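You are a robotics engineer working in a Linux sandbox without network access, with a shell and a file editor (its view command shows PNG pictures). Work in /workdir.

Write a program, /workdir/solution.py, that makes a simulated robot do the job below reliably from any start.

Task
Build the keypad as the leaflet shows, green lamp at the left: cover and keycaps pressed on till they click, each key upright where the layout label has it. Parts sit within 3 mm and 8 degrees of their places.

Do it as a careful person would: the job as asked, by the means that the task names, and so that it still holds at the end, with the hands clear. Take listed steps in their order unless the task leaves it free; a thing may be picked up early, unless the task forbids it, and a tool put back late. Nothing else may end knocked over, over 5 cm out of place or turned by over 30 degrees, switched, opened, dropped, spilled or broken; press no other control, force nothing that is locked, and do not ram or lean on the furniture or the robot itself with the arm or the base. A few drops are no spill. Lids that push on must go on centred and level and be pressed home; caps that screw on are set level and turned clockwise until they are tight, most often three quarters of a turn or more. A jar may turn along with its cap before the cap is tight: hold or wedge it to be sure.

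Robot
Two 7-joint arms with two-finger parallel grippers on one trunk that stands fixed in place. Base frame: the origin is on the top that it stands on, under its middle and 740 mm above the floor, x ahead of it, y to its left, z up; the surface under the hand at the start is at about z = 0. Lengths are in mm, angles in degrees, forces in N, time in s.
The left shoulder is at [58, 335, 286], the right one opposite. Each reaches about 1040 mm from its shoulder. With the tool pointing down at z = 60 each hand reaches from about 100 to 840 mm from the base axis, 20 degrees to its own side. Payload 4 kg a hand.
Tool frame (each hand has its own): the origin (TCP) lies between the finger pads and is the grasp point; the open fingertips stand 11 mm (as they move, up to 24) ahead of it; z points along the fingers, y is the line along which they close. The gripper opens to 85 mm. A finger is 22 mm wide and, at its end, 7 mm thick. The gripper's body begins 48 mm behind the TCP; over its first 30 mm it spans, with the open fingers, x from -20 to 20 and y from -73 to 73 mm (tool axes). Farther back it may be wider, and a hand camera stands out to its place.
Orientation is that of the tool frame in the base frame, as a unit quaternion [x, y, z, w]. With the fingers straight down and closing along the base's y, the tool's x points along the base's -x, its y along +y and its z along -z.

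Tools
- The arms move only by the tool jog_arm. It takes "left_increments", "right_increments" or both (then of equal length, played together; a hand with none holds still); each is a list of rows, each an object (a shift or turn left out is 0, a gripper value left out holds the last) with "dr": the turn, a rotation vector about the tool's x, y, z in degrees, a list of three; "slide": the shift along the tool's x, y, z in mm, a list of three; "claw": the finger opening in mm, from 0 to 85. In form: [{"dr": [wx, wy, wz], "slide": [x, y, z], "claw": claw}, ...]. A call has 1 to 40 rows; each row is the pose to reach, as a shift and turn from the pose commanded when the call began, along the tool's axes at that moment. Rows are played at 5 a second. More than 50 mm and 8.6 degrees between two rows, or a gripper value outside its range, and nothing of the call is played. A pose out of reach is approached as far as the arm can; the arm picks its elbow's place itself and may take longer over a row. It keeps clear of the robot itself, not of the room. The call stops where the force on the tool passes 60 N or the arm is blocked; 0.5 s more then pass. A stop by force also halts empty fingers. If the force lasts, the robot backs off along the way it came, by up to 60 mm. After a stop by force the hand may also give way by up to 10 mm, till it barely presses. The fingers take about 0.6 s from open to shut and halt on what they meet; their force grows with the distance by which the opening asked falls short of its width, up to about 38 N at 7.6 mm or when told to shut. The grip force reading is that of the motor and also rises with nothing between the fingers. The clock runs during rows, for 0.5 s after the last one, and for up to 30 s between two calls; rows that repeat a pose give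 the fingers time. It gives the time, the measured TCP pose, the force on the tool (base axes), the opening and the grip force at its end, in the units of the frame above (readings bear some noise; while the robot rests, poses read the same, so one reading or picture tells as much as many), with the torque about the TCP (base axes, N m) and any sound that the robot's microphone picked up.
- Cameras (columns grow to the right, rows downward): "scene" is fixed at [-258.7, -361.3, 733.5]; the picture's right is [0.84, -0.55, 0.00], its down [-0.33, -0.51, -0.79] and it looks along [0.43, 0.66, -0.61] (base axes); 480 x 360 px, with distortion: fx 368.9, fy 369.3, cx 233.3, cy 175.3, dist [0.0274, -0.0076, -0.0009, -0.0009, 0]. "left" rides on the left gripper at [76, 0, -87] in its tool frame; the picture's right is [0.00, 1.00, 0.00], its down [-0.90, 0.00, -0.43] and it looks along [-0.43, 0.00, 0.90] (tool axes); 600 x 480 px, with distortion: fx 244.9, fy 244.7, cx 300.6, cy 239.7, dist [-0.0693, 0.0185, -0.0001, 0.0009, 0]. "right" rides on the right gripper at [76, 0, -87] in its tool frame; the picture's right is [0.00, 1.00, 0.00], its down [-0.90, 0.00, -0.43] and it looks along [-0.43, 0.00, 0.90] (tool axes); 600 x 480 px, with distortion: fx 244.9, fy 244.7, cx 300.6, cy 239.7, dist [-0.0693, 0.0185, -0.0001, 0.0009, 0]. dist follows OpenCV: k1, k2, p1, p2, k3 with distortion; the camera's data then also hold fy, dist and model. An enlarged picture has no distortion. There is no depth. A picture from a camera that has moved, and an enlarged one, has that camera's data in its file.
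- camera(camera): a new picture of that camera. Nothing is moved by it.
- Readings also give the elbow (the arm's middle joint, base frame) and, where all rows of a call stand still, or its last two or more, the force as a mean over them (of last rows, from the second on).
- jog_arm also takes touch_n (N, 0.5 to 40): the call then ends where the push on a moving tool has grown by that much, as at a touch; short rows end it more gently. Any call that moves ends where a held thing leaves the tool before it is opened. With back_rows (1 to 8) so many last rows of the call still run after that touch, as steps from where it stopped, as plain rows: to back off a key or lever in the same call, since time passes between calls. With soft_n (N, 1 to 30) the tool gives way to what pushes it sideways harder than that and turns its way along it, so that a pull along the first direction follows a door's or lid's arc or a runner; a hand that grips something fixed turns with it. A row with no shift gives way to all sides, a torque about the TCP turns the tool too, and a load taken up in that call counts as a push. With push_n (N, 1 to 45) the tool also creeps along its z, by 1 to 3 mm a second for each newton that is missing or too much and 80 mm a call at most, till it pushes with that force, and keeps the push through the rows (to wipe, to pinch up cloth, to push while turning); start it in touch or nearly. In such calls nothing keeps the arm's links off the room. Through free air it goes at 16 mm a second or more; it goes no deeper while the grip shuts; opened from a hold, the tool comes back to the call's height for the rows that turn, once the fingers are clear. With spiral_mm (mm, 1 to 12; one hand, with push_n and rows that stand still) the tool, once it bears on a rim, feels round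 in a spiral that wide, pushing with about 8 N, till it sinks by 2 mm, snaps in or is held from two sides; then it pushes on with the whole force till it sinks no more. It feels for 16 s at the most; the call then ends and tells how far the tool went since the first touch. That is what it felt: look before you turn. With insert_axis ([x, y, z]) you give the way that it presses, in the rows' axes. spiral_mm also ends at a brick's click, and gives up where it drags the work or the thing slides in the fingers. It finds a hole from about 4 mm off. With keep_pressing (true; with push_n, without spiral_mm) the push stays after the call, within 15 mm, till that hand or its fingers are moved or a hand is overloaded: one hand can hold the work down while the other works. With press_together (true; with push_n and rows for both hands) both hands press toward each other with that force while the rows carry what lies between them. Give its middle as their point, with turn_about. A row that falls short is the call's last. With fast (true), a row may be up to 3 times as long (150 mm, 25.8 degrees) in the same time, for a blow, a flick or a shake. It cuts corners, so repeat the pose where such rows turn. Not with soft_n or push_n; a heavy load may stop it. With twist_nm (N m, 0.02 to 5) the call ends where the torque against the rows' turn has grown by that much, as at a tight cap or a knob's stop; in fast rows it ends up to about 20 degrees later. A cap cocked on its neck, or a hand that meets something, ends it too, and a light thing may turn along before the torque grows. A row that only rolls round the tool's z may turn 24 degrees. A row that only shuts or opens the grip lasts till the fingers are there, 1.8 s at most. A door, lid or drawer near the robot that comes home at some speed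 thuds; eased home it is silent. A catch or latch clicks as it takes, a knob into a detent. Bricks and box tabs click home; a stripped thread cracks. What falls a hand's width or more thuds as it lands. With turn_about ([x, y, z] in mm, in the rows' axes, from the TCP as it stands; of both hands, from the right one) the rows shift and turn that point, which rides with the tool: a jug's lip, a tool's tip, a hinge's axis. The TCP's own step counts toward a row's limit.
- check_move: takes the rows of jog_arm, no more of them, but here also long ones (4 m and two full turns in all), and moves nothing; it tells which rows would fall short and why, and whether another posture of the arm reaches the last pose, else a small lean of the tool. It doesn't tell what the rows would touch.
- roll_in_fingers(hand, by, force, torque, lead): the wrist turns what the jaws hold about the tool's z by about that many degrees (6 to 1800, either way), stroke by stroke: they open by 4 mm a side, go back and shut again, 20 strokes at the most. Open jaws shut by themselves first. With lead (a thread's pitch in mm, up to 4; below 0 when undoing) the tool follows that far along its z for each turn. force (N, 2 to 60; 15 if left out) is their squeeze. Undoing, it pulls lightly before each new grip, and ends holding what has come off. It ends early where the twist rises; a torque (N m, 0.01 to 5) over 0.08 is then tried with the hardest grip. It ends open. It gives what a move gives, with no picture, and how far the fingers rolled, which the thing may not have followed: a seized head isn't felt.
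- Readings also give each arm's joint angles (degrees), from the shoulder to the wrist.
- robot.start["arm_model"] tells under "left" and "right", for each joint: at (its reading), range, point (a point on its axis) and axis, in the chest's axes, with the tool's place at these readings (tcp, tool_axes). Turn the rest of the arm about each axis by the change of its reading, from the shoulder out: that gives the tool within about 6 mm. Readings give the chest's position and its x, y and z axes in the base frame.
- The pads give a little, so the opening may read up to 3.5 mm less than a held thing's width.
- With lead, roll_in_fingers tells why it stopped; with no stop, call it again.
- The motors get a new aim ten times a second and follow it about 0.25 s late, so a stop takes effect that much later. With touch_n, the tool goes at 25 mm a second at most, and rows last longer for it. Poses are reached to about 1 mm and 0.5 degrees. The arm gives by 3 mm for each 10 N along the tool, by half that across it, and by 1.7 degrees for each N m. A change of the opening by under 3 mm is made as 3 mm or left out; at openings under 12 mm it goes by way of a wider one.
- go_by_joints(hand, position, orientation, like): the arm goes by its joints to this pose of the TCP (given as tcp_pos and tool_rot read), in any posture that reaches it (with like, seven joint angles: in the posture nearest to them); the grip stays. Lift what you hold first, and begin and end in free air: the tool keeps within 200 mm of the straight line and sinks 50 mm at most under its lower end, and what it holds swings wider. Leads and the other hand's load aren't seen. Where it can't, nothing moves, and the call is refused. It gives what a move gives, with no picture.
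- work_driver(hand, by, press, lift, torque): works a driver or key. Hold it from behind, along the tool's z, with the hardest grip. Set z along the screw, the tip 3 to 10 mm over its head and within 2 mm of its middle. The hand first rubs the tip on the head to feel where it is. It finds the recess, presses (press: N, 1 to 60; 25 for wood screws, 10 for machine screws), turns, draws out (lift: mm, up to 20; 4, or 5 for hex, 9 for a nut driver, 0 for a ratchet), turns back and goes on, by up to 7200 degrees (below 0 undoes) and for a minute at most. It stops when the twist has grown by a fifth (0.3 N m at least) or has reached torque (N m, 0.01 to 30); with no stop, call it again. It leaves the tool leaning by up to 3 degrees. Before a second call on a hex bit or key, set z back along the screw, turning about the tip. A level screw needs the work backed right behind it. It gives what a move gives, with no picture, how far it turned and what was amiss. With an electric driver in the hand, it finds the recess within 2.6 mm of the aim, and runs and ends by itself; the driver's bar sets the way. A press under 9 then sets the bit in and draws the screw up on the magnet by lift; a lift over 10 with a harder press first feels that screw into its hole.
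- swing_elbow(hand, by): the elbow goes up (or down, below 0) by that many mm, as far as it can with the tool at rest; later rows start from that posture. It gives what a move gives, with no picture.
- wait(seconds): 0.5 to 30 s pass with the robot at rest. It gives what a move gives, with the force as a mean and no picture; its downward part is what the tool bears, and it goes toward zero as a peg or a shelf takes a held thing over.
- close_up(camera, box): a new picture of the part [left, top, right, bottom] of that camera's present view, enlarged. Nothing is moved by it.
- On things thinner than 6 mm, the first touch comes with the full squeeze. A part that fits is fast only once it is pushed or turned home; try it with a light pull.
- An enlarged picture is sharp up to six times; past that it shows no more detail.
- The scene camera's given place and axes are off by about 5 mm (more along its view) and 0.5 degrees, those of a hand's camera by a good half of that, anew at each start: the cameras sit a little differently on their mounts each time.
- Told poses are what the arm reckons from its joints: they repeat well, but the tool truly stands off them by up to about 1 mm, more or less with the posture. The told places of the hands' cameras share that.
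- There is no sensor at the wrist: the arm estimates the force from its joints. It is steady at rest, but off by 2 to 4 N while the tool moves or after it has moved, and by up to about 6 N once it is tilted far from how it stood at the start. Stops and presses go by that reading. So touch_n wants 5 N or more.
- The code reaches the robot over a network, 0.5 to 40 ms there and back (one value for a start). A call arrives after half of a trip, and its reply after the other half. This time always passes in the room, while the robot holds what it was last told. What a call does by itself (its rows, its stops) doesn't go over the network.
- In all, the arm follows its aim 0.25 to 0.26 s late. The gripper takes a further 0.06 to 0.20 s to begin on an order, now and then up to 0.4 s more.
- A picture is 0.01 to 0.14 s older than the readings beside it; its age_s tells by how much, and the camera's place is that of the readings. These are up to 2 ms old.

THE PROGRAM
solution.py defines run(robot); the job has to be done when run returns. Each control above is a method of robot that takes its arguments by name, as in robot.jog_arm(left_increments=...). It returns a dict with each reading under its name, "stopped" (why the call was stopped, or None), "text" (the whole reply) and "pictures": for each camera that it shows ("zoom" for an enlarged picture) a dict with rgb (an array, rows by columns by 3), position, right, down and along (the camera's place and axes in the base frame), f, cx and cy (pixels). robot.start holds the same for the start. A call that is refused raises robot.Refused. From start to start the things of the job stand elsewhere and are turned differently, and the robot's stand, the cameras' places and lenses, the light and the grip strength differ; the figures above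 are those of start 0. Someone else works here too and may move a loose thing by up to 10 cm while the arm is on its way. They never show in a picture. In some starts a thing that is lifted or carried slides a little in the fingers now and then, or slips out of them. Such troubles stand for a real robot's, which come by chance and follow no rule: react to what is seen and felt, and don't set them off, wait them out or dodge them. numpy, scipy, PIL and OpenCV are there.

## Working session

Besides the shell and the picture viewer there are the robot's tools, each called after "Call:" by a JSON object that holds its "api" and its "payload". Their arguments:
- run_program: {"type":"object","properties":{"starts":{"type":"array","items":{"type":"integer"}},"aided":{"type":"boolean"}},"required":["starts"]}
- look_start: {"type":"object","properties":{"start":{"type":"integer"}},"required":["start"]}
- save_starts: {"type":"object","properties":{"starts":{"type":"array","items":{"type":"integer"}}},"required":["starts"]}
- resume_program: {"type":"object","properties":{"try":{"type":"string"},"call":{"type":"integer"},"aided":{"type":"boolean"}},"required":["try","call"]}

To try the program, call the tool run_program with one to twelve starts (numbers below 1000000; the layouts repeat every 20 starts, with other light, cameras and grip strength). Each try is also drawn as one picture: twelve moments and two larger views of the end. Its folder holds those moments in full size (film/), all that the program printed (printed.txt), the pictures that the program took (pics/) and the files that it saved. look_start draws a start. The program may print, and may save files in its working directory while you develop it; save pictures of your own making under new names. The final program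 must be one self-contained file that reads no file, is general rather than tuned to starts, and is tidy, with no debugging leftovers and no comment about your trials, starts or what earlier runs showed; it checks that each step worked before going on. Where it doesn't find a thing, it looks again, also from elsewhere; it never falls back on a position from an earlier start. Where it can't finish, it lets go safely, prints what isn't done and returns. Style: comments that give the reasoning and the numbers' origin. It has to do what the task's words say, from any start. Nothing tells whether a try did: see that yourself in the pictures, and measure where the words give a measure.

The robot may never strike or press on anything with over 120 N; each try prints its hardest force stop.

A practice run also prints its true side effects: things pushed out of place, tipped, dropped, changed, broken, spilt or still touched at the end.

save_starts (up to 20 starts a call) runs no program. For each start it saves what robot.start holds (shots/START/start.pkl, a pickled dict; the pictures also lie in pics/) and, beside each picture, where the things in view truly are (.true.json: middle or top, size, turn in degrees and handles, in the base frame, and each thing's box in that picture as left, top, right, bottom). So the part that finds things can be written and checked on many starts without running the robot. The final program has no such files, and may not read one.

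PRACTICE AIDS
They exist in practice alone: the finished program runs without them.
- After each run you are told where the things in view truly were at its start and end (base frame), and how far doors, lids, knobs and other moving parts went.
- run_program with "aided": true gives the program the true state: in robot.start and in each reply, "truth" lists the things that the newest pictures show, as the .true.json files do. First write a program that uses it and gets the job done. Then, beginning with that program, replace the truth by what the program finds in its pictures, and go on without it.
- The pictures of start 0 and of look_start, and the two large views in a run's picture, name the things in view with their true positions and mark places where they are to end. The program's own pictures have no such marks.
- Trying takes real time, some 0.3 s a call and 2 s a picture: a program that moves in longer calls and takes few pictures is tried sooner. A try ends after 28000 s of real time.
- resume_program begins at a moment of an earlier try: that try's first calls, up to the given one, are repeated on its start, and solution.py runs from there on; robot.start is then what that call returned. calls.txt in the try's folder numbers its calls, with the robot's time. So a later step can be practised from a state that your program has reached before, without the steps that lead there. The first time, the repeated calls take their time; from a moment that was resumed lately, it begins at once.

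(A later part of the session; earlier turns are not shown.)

```bash
cd /workdir && sed -n 290,560p src/40_job.py; cat dev/suffix.py dev/build.sh dev/l.sh; cat dev/off.py
```

```text
            while not self.link.latched and hand.reading("force")[2] < 44 and depth < 20:
                hand.lift(-3, step=1.5)
                depth += 3
            hand.lift(depth + 12, step=3)
            if self.link.latched:
                return True
        return False

    def fingertip_over(self, top, pitches):
        """Brings the shut fingertips 20 mm over a pose on the jig; gives their pose on it."""
        hand, grip = self.plan(KEY, [(abs(pitch), fingertip_on(turn, pitch))
                                     for turn in (0, 90, 180, 270) for pitch in pitches], self.jig @ top)
        self.take(hand)
        hand.travel(raised(hand.aim_for(hand.jig @ top @ grip), 20), claw=0)
        return grip

    # --- the four layers

    def offset(self, part):
        """Looks at a long part: its pose, and frame()'s numbers for how it lies off its place."""
        pose, view = self.find(part)
        seat = sight_jig(view, self.hand.jig) @ self.keypad @ frame(z=part.seat)
        return pose, numbers(between(seat, pose))

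    def lay(self, part):
        """One look at a long part: True if it is in its place, else it is brought there."""
        pose, off = self.offset(part)
        # Hung up on a pin or a guide, a part is 3 mm high on average, or tilted.
        if (abs(off) < (2.2, 2.2, 2.0, 1.5, 0.8, 3.5)).all():
            # The cover's skirt has to go round the dome sheet, which has 1 mm of play on the
            # pins. Set down on its edge, the cover snaps home but pops up again.
            share = {CIRCUIT: 0, DOMES: 0.65}.get(part, 1)
            self.keypad = self.keypad @ frame(share * off[0], share * off[1], 0, share * off[3])
            return True
        if part in SHEETS and (abs(off[:4]) < (12, 12, 10, 5)).all():
            self.coax(part, off)
            return False
        hand, grip = self.plan(part, grips_on(part), pose, self.jig @ self.keypad @ frame(z=part.seat))
        self.take(hand)
        self.failed.append(grip)
        hand.travel(raised(hand.aim_for(pose @ grip), 24), claw=HOLDS[part].wide)
        view = hand.picture(moved(pose, part.box(15)))
        pose = measure(view, part, pose, (4, 4, 2, 2, 1, 1), 5)
        if pose is None:
            raise Setback(f"the {part.name} is no longer where it was")
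        self.set_down(part, self.seize(part, grip, pose))
        return False

    def set_down(self, part, grip):
        """Carries a long part to its place, and lowers it from look to look."""
        hand, hold = self.hand, HOLDS[part]
        width = hold.held / 49 if part is DOMES else 1.0
        jig = hand.jig
        hand.travel(hand.aim_for(jig @ self.keypad @ frame(z=hold.looks[0]) @ grip))
        for height in hold.looks:
            place = self.keypad @ frame(z=height)
            for _ in range(3):
                was = hand.aim_for(jig @ place @ grip, np.linalg.inv(grip))
                if abs(was - hand.aim).max() > 2:
                    hand.go(was)
                self.check_grip(part)
                view = hand.picture(moved(jig @ place, part.box(30)))
                pose = measure(view, part, view.tool @ np.linalg.inv(grip), (4, 2, 3, 2, 3, 2),
                               8 if part in SHEETS else 6, width)
                if pose is None:
                    raise Setback(f"the {part.name} is not seen in the fingers")
                view.blinds.append((pose, *part.box(2)[[0, -1]]))
                jig, grip = sight_jig(view, jig), between(pose, view.tool)
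                aim = hand.aim_for(jig @ place @ grip, np.linalg.inv(grip))
                if abs(aim - was).max() < 2:
                    break
        hand.settle(aim)
        if hold.low < height:
            hand.feel_down(height - hold.low + hand.aim[2] - aim[2])
        self.let_go(part)
        self.places[part] = jig @ self.keypad @ frame(z=part.seat)
        hand.lift(15, step=5)

    def coax(self, sheet, off):
        """Slides a sheet that hangs on its pins toward its place with a fingertip, till it falls in.

        Lying on the plate it is too thin to be picked up again. If it is turned, the
        finger goes on the end that is further off, between four domes.
        """
        lying = self.keypad @ frame(*off[:2], sheet.seat + off[2], off[3])
        x = 0 if abs(off[3]) < 0.4 else 3 * KEY_PITCH * np.sign(off[1] * off[3])
        top = lying @ frame(x, 0, sheet.top)
        grip = self.fingertip_over(top, [0])
        hand = self.hand
        way = hand.jig[:3, :3] @ ((moved(self.keypad, (x, 0, 0)) - top[:3, 3]) * (1, 1, 0))
        hand.settle(raised(hand.aim_for(hand.jig @ top @ grip), 8))
        hand.feel_down(12)
        way += 2.5 * unit(way)      # the finger's play between the domes, and the arm's give
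        slides = np.outer([0, *np.linspace(0, 1, 12)], way @ hand.tool[:3, :3])
        hand.jog([{"slide": slide.tolist()} for slide in slides], push_n=4)
        hand.lift(20, step=5)

    def close_cover(self):
        top = self.keypad @ frame(z=COVER.seat + COVER.top + 1)
        grip = self.fingertip_over(top, (-10, 10, -20, 20, -30, 30))
        if not self.press(self.hand.jig @ top, grip):
            raise Setback("the cover did not click and stay")
        return True

    # --- the keys

    def find_tray(self):
        """The middle of the largest patch of the tray's blue beside the jig."""
        points = moved(self.jig, grid(np.arange(-480, 480, 6.0), np.arange(-300, 300, 6.0), KEY.store))
        x, y, _ = self.jig[:3, 3]
        for view in itertools.chain(list(self.overviews),
                                    (self.overview(x, y + side) for side in (-300, 300))):
            if view:
                blue = likeness(view.colours(points), TRAY_BLUE) * view.shows(points)
                share = cv2.blur(blue, (41, 41))
                middle = points[np.unravel_index(cv2.GaussianBlur(share, (0, 0), 3).argmax(), share.shape)]
                corners = middle + grid([-120, 120], [-120, 120])
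                if share.max() > 0.2 and view.shows(corners).all():
                    return middle
        return self.jig[:3, 3]

    def floor_round(self, spot):
        """A grid of points at the height at which a loose key would stand on each."""
        ticks = np.arange(-170, 170, 0.7)
        floor = grid(spot[0] + ticks, spot[1] + ticks, KEY.store)
        for pose, part, level in ((self.jig, JIG, JIG.top), (self.jig @ self.keypad, COVER, KEY.seat + 1)):
            floor[(abs(moved(np.linalg.inv(pose), floor)[..., :2]) < part.half).all(axis=-1), 2] = level
        return floor

    def find_key(self, slot):
        """Looks for a slot's key, from two sides because of gloss, and notes all keys that it sees."""
        if self.tray is None:
            self.tray = self.find_tray()
        last = self.keys.pop(slot)[:3, 3] if slot in self.keys else self.tray
        spots = [last, self.tray, self.jig[:3, 3]] + [
            last + 190 * frame(yaw=turn)[:3, 0] for turn in range(0, 360, 60)]
        for spot in spots:
            aims = []
            for _ in range(2):
                view = self.look(grid([-115, 115], [-115, 115], 19).reshape(-1, 3) + (*spot[:2], 0), 250, aims)
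                if view is None:
                    break
                aims.append(self.hand.aim)
                self.note_keys(view, spot)
                if slot in self.keys:
                    return
        raise Stuck("a keycap was not found standing upright")

    def note_keys(self, view, spot):
        found = self.legends.scan(view, self.floor_round(spot))
        if not found:
            return
        scores = np.array([agreement - doubt for agreement, doubt, _ in found])
        for index, slot in zip(*linear_sum_assignment(scores, maximize=True)):
            if scores[index, slot] > max(0.7, scores[index].max() - 0.02):
                self.keys[slot] = found[index][2][slot]

    def read_key(self, view, slot, guess, radius, swing, known=True):
        """The pose of a slot's key near a guess, or None.

        A legend agrees by 0.7 or more even under gloss, other things by 0.5 at the
        most. Gloss can hide colour and bar, so they don't count for a `known` key.
        """
        agreement, doubt, poses = self.legends.match(view, guess, radius, swing)
        scores = agreement - (0 if known else doubt)
        return poses[slot] if scores[slot] > max(0.58, scores.max() - 0.03) else None

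    def bring_key(self, slot, grip):
        """Takes a slot's key and leaves it resting on its stem."""
        hand, hold = self.hand, HOLDS[KEY]
        hand.travel(raised(hand.aim_for(self.keys[slot] @ grip), 20), claw=hold.wide)
        view = hand.picture(moved(self.keys[slot], KEY.box(14)))
        pose = self.read_key(view, slot, self.keys[slot], 8, 18, known=False)
        if pose is None:
            self.find_key(slot)
            raise Setback("the keycap is not seen where it was")
        grip = self.seize(KEY, grip, pose)

        seat = hand.jig @ self.keypad @ stem_of(slot)
        hover = seat @ frame(z=hold.looks[0] - KEY.seat)
        hand.travel(hand.aim_for(hover @ grip))
        self.check_grip(KEY)
        view = hand.picture(moved(hover, KEY.box(14)))
        pose = self.read_key(view, slot, view.tool @ np.linalg.inv(grip), 6, 12)
        if pose is None:
            raise Setback("the keycap is not seen in the fingers")
        low = raised(hand.aim_for(hover @ between(pose, view.tool)), hold.low - hold.looks[0])
        hand.settle(raised(low, 7))
        # The socket takes the stem from 2 mm off. Further off, the key bears on
        # the stem's top 4 mm too early, and has to feel its way on.
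        if hand.feel_down(hand.aim[2] - low[2]) and hand.aim[2] > low[2] + 1.5:
            hand.feel_round()
            if hand.aim[2] > low[2] + 3:
                raise Setback("the keycap does not go onto its stem")
        self.let_go(KEY)
        self.keys[slot] = seat @ frame(z=1)
        hand.lift(18, step=6)

    def mount(self, slot):
        """Brings a slot's key if it is not on its stem yet, looks at it there and presses it home."""
        if slot not in self.keys:
            self.find_key(slot)
        place = self.keypad @ stem_of(slot)
        hand, grip = self.plan(KEY, grips_on(KEY), self.keys[slot], self.jig @ place)
        self.take(hand)
        self.failed.append(grip)
        seat = hand.jig @ place
        if (abs(numbers(between(seat, self.keys[slot]))[:4]) > (4, 4, 4, 10)).any():
            self.bring_key(slot, grip)
        else:
            hand.travel(raised(hand.aim_for(seat @ grip), 20), claw=HOLDS[KEY].loose)
        pose = self.read_key(hand.picture(moved(seat, KEY.box(14))), slot, seat @ frame(z=1), 6, 12)
        if pose is None or np.linalg.norm(between(seat, pose)[:2, 3]) > 4:
            self.find_key(slot)
            raise Setback("the keycap is not seen on its stem")
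        _, _, _, turn, pitch = aim_for(grip, 0)
        if not self.press(seat @ frame(z=KEY.top + 1), fingertip_on(90 * round(turn / 90), pitch)):
            raise Setback("the keycap did not click and stay")
        return True

    def check_keys(self):
        """The slots whose key is not seen upright in its place."""
        wrong, aims = list(range(len(SLOTS))), []
        while wrong and len(aims) < 3:
            view = self.look(moved(self.jig @ self.keypad @ frame(z=KEY.seat), COVER.box(10)), 150, aims)
            aims.append(self.hand.aim)
            keypad = sight_jig(view, self.hand.jig) @ self.keypad
            wrong = [slot for slot in wrong
                     if self.read_key(view, slot, keypad @ stem_of(slot), 3, 6, known=False) is None]
        return wrong

    def steps(self):
        """The leaflet's steps: a name and a function for persist() each."""
        yield "calibrating on the jig", lambda: self.calibrate() is None
        for part in (PLATE, CIRCUIT, DOMES, COVER):
            yield f"laying the {part.name}", lambda part=part: self.lay(part)
        yield "pressing the cover on", self.close_cover
        # Snapping home draws the cover up to 1.5 mm aside, and the stems with it.
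        yield "checking the cover", lambda: self.lay(COVER)
        for slot, (row, column) in enumerate(SLOTS):
            yield f"key {column + 1} of the {('far', 'near')[row]} row", lambda slot=slot: self.mount(slot)


def run(robot):
    builder = Builder(robot)
    step = "finding the jig"
    try:
        builder.hands[1].park()
        builder.find_jig()
        for step, work in builder.steps():
            builder.persist(step, work)
        wrong = builder.check_keys()
        print(f"Not seen in their places: keys {wrong}" if wrong else "The keypad is built.")
    except (Stuck, Setback) as reason:
        print(f"Stopped: {reason}. Not done: {step}, and all that follows it.")
    try:
        builder.recover()
        builder.hand.park()
    except Setback as reason:
        print(f"The hand is not parked: {reason}")


# ---- development only
import pickle as _pk, traceback as _tb, time as _time
np.set_printoptions(suppress=True, precision=2, linewidth=200)
_LOG = []
_T = {}
def log(*a):
    _LOG.append(' '.join(str(x) for x in a))
class _Rec:
    def __init__(s, robot):
        s._r = robot; s.start = robot.start; s.Refused = robot.Refused; s.calls = []
    def __getattr__(s, name):
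        def f(**kw):
            r = getattr(s._r, name)(**kw)
            c = dict(r)
            if c.get('pictures'):
                c['pictures'] = {k: {**p, 'rgb': cv2.imencode('.png', p['rgb'])[1]} for k, p in c['pictures'].items()}
            s.calls.append((name, kw, c))
            n = len(s.calls); _T['n'] = n
            if r.get('truth'): _T['truth'] = r['truth']
            if 'time' in r:
                h = 'right' if ('right_increments' in kw or kw.get('hand') == 'right') else 'left'
                extra = [l for l in r['text'].split('\n') if not l.startswith(('left_', 'right_', 'chest', 'time', 'left joints', 'right joints'))]
                rows = kw.get(h + '_increments', [])
                T = np.eye(4); T[:3, :3] = Rotation.from_quat(r[h + '_tool_rot']).as_matrix(); T[:3, 3] = r[h + '_tcp_pos']
                log(f'   #{n} t={r["time"]:.1f} {h[0]} {name if name != "jog_arm" else len(rows)}', aim_for(T, -180), 'F', r[h + '_force'], 'w', r[h + '_width'], r[h + '_grasp_force'],
                    'j', [round(j) for j in r[h + '_joint angles']], ' | '.join(e[:110] if 'changed by' in e else e[:400] for e in extra))
            else:
                log(f'   #{n} {name}', kw.get('box', ''))
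            return r
        return f
def _truth(name, near=None):
    out = [t for t in _T.get('truth', []) if name in t['name']]
    if near is not None: out = sorted(out, key=lambda t: np.linalg.norm(np.array(t['centre'][:2]) - near[:2]))[:1]
    return [(t['centre'], t['yaw'], t['tilt'], t['foot_top_z']) for t in out]
_measure = measure
def measure(view, part, guess, spread, reach, width=1.0):
    p = _measure(view, part, guess, spread, reach, width)
    if reach != 8 or p is not None:
        log('  measure', part.name, reach, None if p is None else numbers(p), '' if p is None else ('vs guess', numbers(between(guess, p))), _truth(part.name.split()[0]) if part is not JIG else '')
    return p
_sight = sight_jig
def sight_jig(view, jig):
    p = _sight(view, jig); log('  sight_jig', numbers(between(jig, p))[:4]); return p
_cal = calibrate
def calibrate(views, s):
    e, j = _cal(views, s); log('  calibrate', numbers(e), numbers(j @ NEST)); return e, j
_read = Builder.read_key
def _rk(self, view, slot, guess, radius, swing, known=True):
    sc, db, ps = self.legends.match(view, guess, radius, swing)
    if not known: sc = sc - db
    log('  read', slot, '%.2f other %.2f' % (sc[slot], np.delete(sc, slot).max()), numbers(ps[slot]), 'vs guess', numbers(between(guess, ps[slot]))[[0, 1, 3]], _truth('keycap', guess[:3, 3]))
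    return _read(self, view, slot, guess, radius, swing, known)
Builder.read_key = _rk
_note = Builder.note_keys
def _nk(self, *a):
    _note(self, *a); log('  keys', {int(k): numbers(v)[:4].round().astype(int).tolist() for k, v in sorted(self.keys.items())}, 'gain', self.hand.gain)
Builder.note_keys = _nk
_persist = Builder.persist
def _ps(self, what, step):
    log('==', what); _persist(self, what, step)
Builder.persist = _ps
_print = print
def print(*a):
    log('!!', *a); _print('#%s' % _T.get('n'), *a)
_run = run
def run(robot):
    rec = _Rec(robot); t0 = _time.time()
    try:
        (globals().get('probe') or _run)(rec)
    except Exception:
        print(_tb.format_exc())
    finally:
        _print('calls', len(rec.calls), 'real s', round(_time.time() - t0))
        open('log.txt', 'w').write('\n'.join(_LOG) + '\n')
        if True:
            _pk.dump((robot.start, rec.calls), open('calls.pkl', 'wb'))
#!/bin/bash
# build.sh [final | extra files]
cd /workdir
if [ "$1" = final ]; then cat src/*.py > solution.py; else cat src/*.py dev/suffix.py "$@" > solution.py; fi
python3 -m py_compile solution.py && wc -l solution.py; rm -rf __pycache__
#!/bin/bash
# l.sh run from to : log lines between two call numbers
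f=$(ls -d /workdir/runs/$1 | head -1)/log.txt
awk -v a=$2 -v b=$3 '{ if (match($0,/^   #[0-9]+/)) n=substr($0,5,RLENGTH-4)+0; if (n>=a && n<=b) print }' $f | sed -e 's/stopped in row \([0-9]*\) ([a-z]* hand): the force on the tool changed.*/TOUCH \1/' -e 's/  */ /g' | cut -c1-${4:-330}
"""offline helpers"""
import sys,pickle,time,numpy as np,cv2,glob,types
np.set_printoptions(suppress=True,precision=2,linewidth=220)
S=types.ModuleType('S'); sys.modules['S']=S
exec(compile(''.join(open(f).read() for f in sorted(glob.glob('/workdir/src/*.py'))),'/workdir/tmp/all.py','exec'),S.__dict__)
open('/workdir/tmp/all.py','w').write(''.join(open(f).read() for f in sorted(glob.glob('/workdir/src/*.py'))))
from S import *
def tool_of(r,h):
    T=np.eye(4); T[:3,:3]=Rotation.from_quat(r[h+'_tool_rot']).as_matrix(); T[:3,3]=r[h+'_tcp_pos']; return T
MOUNT=np.eye(4); MOUNT[:3,:3]=np.c_[[0,1.,0],[-.9026,0,-.4305],[-.4305,0,.9026]]; MOUNT[:3,3]=[76,0,-87]
def load(f,err=np.eye(4),h='left'):
    d=pickle.load(open('/workdir/runs/'+f+'.pkl','rb')); pic=d[0]
    w=d[2][h+'_width'] if len(d)>2 and isinstance(d[2],dict) else 85
    v=View(pic,err,np.ones(3),camera_pose(pic)@np.linalg.inv(MOUNT),w); v.truth=d[1]; v.w=w
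    return v
def draw(v,items,k=1):
    im=cv2.resize(np.clip(v.rgb,0,255).astype(np.uint8),None,fx=k,fy=k,interpolation=cv2.INTER_CUBIC)
    for pose,pts in items:
        if pose is None: continue
        P=moved(pose,pts[:,:3]); sh=v.shows(P)
        for p,s in zip(v.pixels(P),sh):
            if np.abs(p).max()<5000: cv2.circle(im,(int((p[0]+.5)*k),int((p[1]+.5)*k)),1,(255,0,255) if s else (255,255,0),-1)
    return im
def sheet(ims,cols,out='/workdir/tmp/v.png'):
    h=max(i.shape[0] for i in ims); w=max(i.shape[1] for i in ims)
    W=np.zeros((h*((len(ims)+cols-1)//cols),w*cols,3),np.uint8)
    for n,i in enumerate(ims): W[n//cols*h:n//cols*h+i.shape[0],n%cols*w:n%cols*w+i.shape[1]]=i
    cv2.imwrite(out,W[:,:,::-1])

def calls(run):
    run=sorted(glob.glob('/workdir/runs/%s*'%run))[0]
    st,cs=pickle.load(open(run+'/calls.pkl','rb'))
    return st,cs
def cal_of(run):
    run=sorted(glob.glob('/workdir/runs/%s*'%run))[0]
    import re
    out=[]
    for l in open(run+'/log.txt'):
        if l.startswith('  calibrate'):
            a=[[float(x) for x in g.split()] for g in re.findall(r'\[([^\]]*)\]',l)]
            out.append((frame(*a[0]),frame(*a[1])@np.linalg.inv(NEST)))
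    return out
def view_of(cs,n,err=np.eye(4),gain=np.ones(3)):
    name,kw,r=cs[n-1]; h=kw['camera']
    pic=dict(list(r['pictures'].values())[0]); pic['rgb']=cv2.imdecode(pic['rgb'],1)
    m=n-1
    while 'left_tcp_pos' not in cs[m][2]: m-=1
    v=View(pic,err,gain,tool_of(cs[m][2],h),cs[m][2][h+'_width']); v.truth=r.get('truth'); return v
def pic_view(run,name,err=np.eye(4),w=70.4):
    import json
    run=sorted(glob.glob('/workdir/runs/%s*'%run))[0]
    pic=json.load(open(run+'/pics/'+name+'.json')); pic['rgb']=cv2.imread(run+'/pics/'+name+'.png')[:,:,::-1]
    return View(pic,err,np.ones(3),camera_pose(pic)@np.linalg.inv(MOUNT),w)
def why(view,part,guess,spread,reach,width=1.0):
    placing=lambda x,_: guess@frame(*x[:6])@np.diag([1,width+x[6],1,1])
    outline,rim=part.outline,0.
    if part in SHEETS:
        outline=np.vstack([outline]+[hole(x,y,part.top,HOLE_RADIUS) for x,y in HOLES]); rim=3.2*width
    x,points,on=fit([view],[(outline,part.top,rim)],placing,[*spread,0.1*(width<1)],reach)
    sides=[on[points[:,3+a]*s>.99] for a in (0,1) for s in (1,-1)]
    p=placing(x,view)
    print(x,[(len(s),int(s.sum())) for s in sides],face_colour(view,part,p),'like %.2f'%likeness(face_colour(view,part,p),part.colour),'marks %.2f'%mark_contrast(view,part,p))
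    im=np.clip(view.rgb,0,255).astype(np.uint8).copy()
    for q,o in zip(view.pixels(moved(p,points[:,:3])),on): cv2.circle(im,(int(q[0]+.5),int(q[1]+.5)),1,(0,255,0) if o else (255,0,0),-1)
    return im
```

```bash
cd /workdir && ls runs | tail -30 && dev/l.sh 038_start19 0 14 250 && dev/l.sh 038_start22 0 12 250; cat tmp/e2.py; cat tmp/e1.py
```

```text
028_start6
028_start7
028_start8
028_start9
029_start11
030_start11
031_start9
032_start11
033_start11
034_start11
035_start11
036_start11
037_start14
038_start13
038_start15
038_start16
038_start17
038_start18
038_start19
038_start22
038_start25
038_start27
038_start28
038_start29
038_start31
039_start28
040_start28
041_start28
042_start28
043_start28
 #1 camera 
 #2 camera 
 #3 t=1.4 r swing_elbow [ 446.7 -108.5 319.3 -360. 0. ] F [1.1, 0.5, -1.9] w 85.2 0.1 j [16, 20, -20, 81, 7, 80, 144] right hand out of reach, approached as far as the arm can: row 1
 #4 t=4.7 r 14 [ 461.8 -454.1 309. -93.1 5.52] F [0.5, 0.5, -2.4] w 85.2 0.1 j [-15, 17, 8, 87, -8, 79, 112] 
 #5 t=7.8 r 13 [ 201. -730.3 301. -179.77 -0.34] F [0.3, -1.0, -0.7] w 85.2 0.1 j [-43, 18, 38, 89, -11, 77, 82] 
 #6 t=9.5 r swing_elbow [ 201.1 -730.4 301.3 -179.66 -0.34] F [0.0, 0.2, -0.3] w 85.2 0.0 j [-61, 16, 13, 88, -3, 76, 74] right hand out of reach, approached as far as the arm can: row 1
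 #7 t=11.6 l swing_elbow [ 376.7 264.4 344.8 -360. -0.11] F [1.5, -1.8, 0.7] w 85.2 0.1 j [107, -4, 92, 99, 5, 80, 165] left hand out of reach, approached as far as the arm can: row 1
 #8 t=14.7 l 13 [ 391.8 263. 319.8 -278.12 -6.66] F [0.4, -1.9, -1.0] w 85.2 0.0 j [135, -9, 112, 101, 15, 78, 72] 
 #9 t=17.9 l 13 [ 353.2 311.1 298.4 -195.32 -16.01] F [0.6, -1.7, -0.6] w 85.2 0.0 j [144, -14, 131, 99, 11, 88, 0] 
 #10 camera 
 measure jig 8 [294.47 237.09 0.56 89.7 0.17 -0.48] ('vs guess', array([ 1.09, -0.47, 0.56, -0.3 , 0.17, -0.48])) 
== calibrating on the jig
 #11 t=20.0 l 7 [ 296.9 236.8 151.2 -180.02 -15.86] F [1.6, -2.1, 0.0] w 85.2 0.0 j [159, -22, 136, 122, 11, 56, -30] 
 #12 t=21.2 l swing_elbow [ 297.2 237. 151.4 -180.02 -15.86] F [1.3, -1.5, -0.3] w 85.2 0.1 j [167, -20, 148, 122, 7, 56, -23] left hand out of reach, approached as far as the arm can: row 1
 #13 close_up [64, 0, 539, 379]
 measure jig 10 [295.38 236.8 0.12 -90.41 -0.1 0.19] ('vs guess', array([ 0.29, 0.91, -0.45, -0.11, 0.06, -0.29])) 
 #14 t=24.4 l 13 [ 372.8 203.6 187.9 -265.46 -3.97] F [1.4, 0.5, -0.9] w 85.2 0.0 j [150, -30, 106, 116, 36, 63, 25] 
 #1 camera 
 #2 camera 
 #3 t=1.4 r swing_elbow [ 437.1 -141.7 312.1 -359.89 0.11] F [-0.2, -0.1, 0.1] w 85.0 0.0 j [8, 18, -25, 86, 8, 78, 146] right hand out of reach, approached as far as the arm can: row 1
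 #4 t=4.7 r 14 [ 456.7 -469.4 305.8 -93. 5.51] F [1.3, 1.5, 0.5] w 85.0 0.0 j [-21, 17, 4, 86, -6, 78, 113] 
 #5 t=7.8 r 13 [ 200.7 -730.3 300.3 -179.77 -0.23] F [0.9, 0.0, 0.4] w 85.0 0.1 j [-48, 18, 31, 89, -9, 76, 80] 
 #6 t=10.4 l swing_elbow [ 472.1 269.4 249.5 -359.89 -0. ] F [-0.4, -0.8, 0.0] w 85.0 0.0 j [154, -22, 137, 97, 16, 67, 159] left hand out of reach, approached as far as the arm can: row 1
 #7 t=13.5 l 13 [ 419.9 286.6 273.9 -273.9 -7.55] F [0.2, 0.4, -0.2] w 85.0 0.0 j [153, -13, 134, 103, 18, 70, 70] 
 #8 t=16.4 l 12 [ 352.8 310.5 298.2 -195.07 -15.75] F [-0.6, -0.4, 0.3] w 85.0 0.2 j [148, -13, 137, 99, 10, 87, 2] 
 #9 camera 
 measure jig 8 [296.06 186.28 0.2 90.05 0.36 -0.37] ('vs guess', array([ 1.28, 0.94, 0.2 , 0.05, 0.36, -0.37])) 
== calibrating on the jig
 #10 t=18.9 l 8 [ 297. 186. 150.9 -179.92 -16.21] F [-0.2, 0.3, 0.6] w 85.0 0.1 j [168, -25, 136, 119, 10, 57, -38] 
 #11 t=20.0 l swing_elbow [ 297.2 186.1 151. -179.92 -16.21] F [0.5, 0.7, -0.3] w 85.0 0.1 j [175, -22, 147, 119, 6, 57, -31] left hand out of reach, approached as far as the arm can: row 1
 #12 close_up [62, 0, 543, 384]
 measure jig 10 [295.85 186.52 -0.22 -90.03 -0.08 0.21] ('vs guess', array([-0.24, -0.21, -0.42, -0.08, 0.28, -0.16])) 
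import sys,re,json; sys.path.insert(0,'/workdir/dev')
from off import *
class R:
    Refused=Exception
    def __init__(s,d): s.start=d
    def camera(s,camera): return {'pictures':s.start['pictures']}
for s in range(20):
    d=pickle.load(open('/workdir/shots/%d/start.pkl'%s,'rb')); b=Builder(R(d))
    T={}
    for f in glob.glob('/workdir/shots/%d/pics/*.true.json'%s):
        j=json.load(open(f)); j=j if isinstance(j,list) else j.get('things',j)
        for t in j: T.setdefault(t['name'],{})[tuple(t['centre'])]=t
    dome=list(T['rubber dome sheet'].values())[0]['centre'] if 'rubber dome sheet' in T else None
    ys=[634,534,484,584,584,285,684,234,834,834,634,634,584,384,534,584,85,684,684,534]
    nest=frame(275 if s in (0,7,8,9,14) else 325,ys[s]-296,0,-90); b.jig=nest@np.linalg.inv(NEST)
    for h in b.hands: h.leaflet=nest[0,3]+155
    def can(pts,dist,lean=10): return ''.join(h.side[0] if h.vantage(pts,dist,lean=lean) is not None else '-' for h in b.hands)
    out=['ov '+' '.join(can(grid([x-110,x+110],[y-250,y+250]).reshape(-1,3),400) for x,y in ((280,330),(280,-30),(280,680),(100,nest[1,3]+250))),'jig '+can(moved(b.jig,JIG.box(12)),230)]
    for name,part in (('keypad back plate',PLATE),('keypad circuit sheet',CIRCUIT),('rubber dome sheet',DOMES),('keypad cover',COVER)):
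        for t in T.get(name,{}).values():
            p=frame(*t['centre'][:2],part.store,t['yaw'])
            try: h,g=b.plan(part,grips_on(part),p,nest@frame(z=part.seat)); pl='%s%d'%(h.side[0],round(aim_for(g,0)[4]))
            except Setback: pl='NONE'
            out.append('%s %s %s'%(part.name[:3],can(moved(p,part.box(22)),170),pl))
    ks=list(T.get('keycap',{}).values()); pls=[]
    for t in ks:
        try: h,g=b.plan(KEY,grips_on(KEY),frame(*t['centre'][:2],4,t['yaw']),nest@stem_of(np.random.randint(16))); pls.append('%s%d'%(h.side[0],round(aim_for(g,0)[4])))
        except Setback: pls.append('NONE')
    c=np.mean([t['centre'] for t in ks],axis=0) if ks else np.zeros(3)
    print(s,' | '.join(out),'tray',can(grid([-115,115],[-115,115],19).reshape(-1,3)+(*c[:2],0),250),dict(zip(*[x.tolist() for x in np.unique(pls,return_counts=True)])),'margin0',[h.margins(h.aim).min().round() for h in b.hands])
import sys,re; sys.path.insert(0,'/workdir/dev')
from off import *
import S
def nums(s): return np.array([float(x) for x in s.split()])
_fit=S.fit
def ft(views,*a):
    r=_fit(views,*a)
    if len(views)>1: print('   fine ',r[0],'on edge %.2f'%r[2].mean(),cnt); cnt.clear()
    return r
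S.fit=ft
_cs=S.cell_shift; cnt={}
def cs_(v,*a):
    r=_cs(v,*a); cnt[id(v)%1000]=cnt.get(id(v)%1000,0)+(r is not None); return r
S.cell_shift=cs_
for d in sorted(sum((glob.glob('/workdir/runs/%s*'%a) for a in sys.argv[1:]),[])):
    L=open(d+'/log.txt').read().split('\n'); cs=pickle.load(open(d+'/calls.pkl','rb'))[1]
    for i,l in enumerate(L):
        if l.startswith('  calibrate'):
            ns=[int(x.split()[0][1:]) for x in L[:i] if 'close_up' in x][-5:]
            j=frame(*nums(re.findall(r'\[([^\]]*)\]',l)[1]))@np.linalg.inv(NEST)
            views=[view_of(cs,n) for n in ns]
            g=measure(views[0],JIG,j,(10,10,6,3,1,1),10)
            t=time.time()
            e,j=S.calibrate(views,g); print(d[-11:],cs[ns[0]-1][1]['camera'][0],numbers(e),numbers(j@NEST)[:4],'%.1fs'%(time.time()-t))
            o=[]
            for v in views:
                v.pose=v.told@e; o.append(numbers(between(j,sight_jig(v,j)))[:3].round(1))
            print('      ',*o)
```

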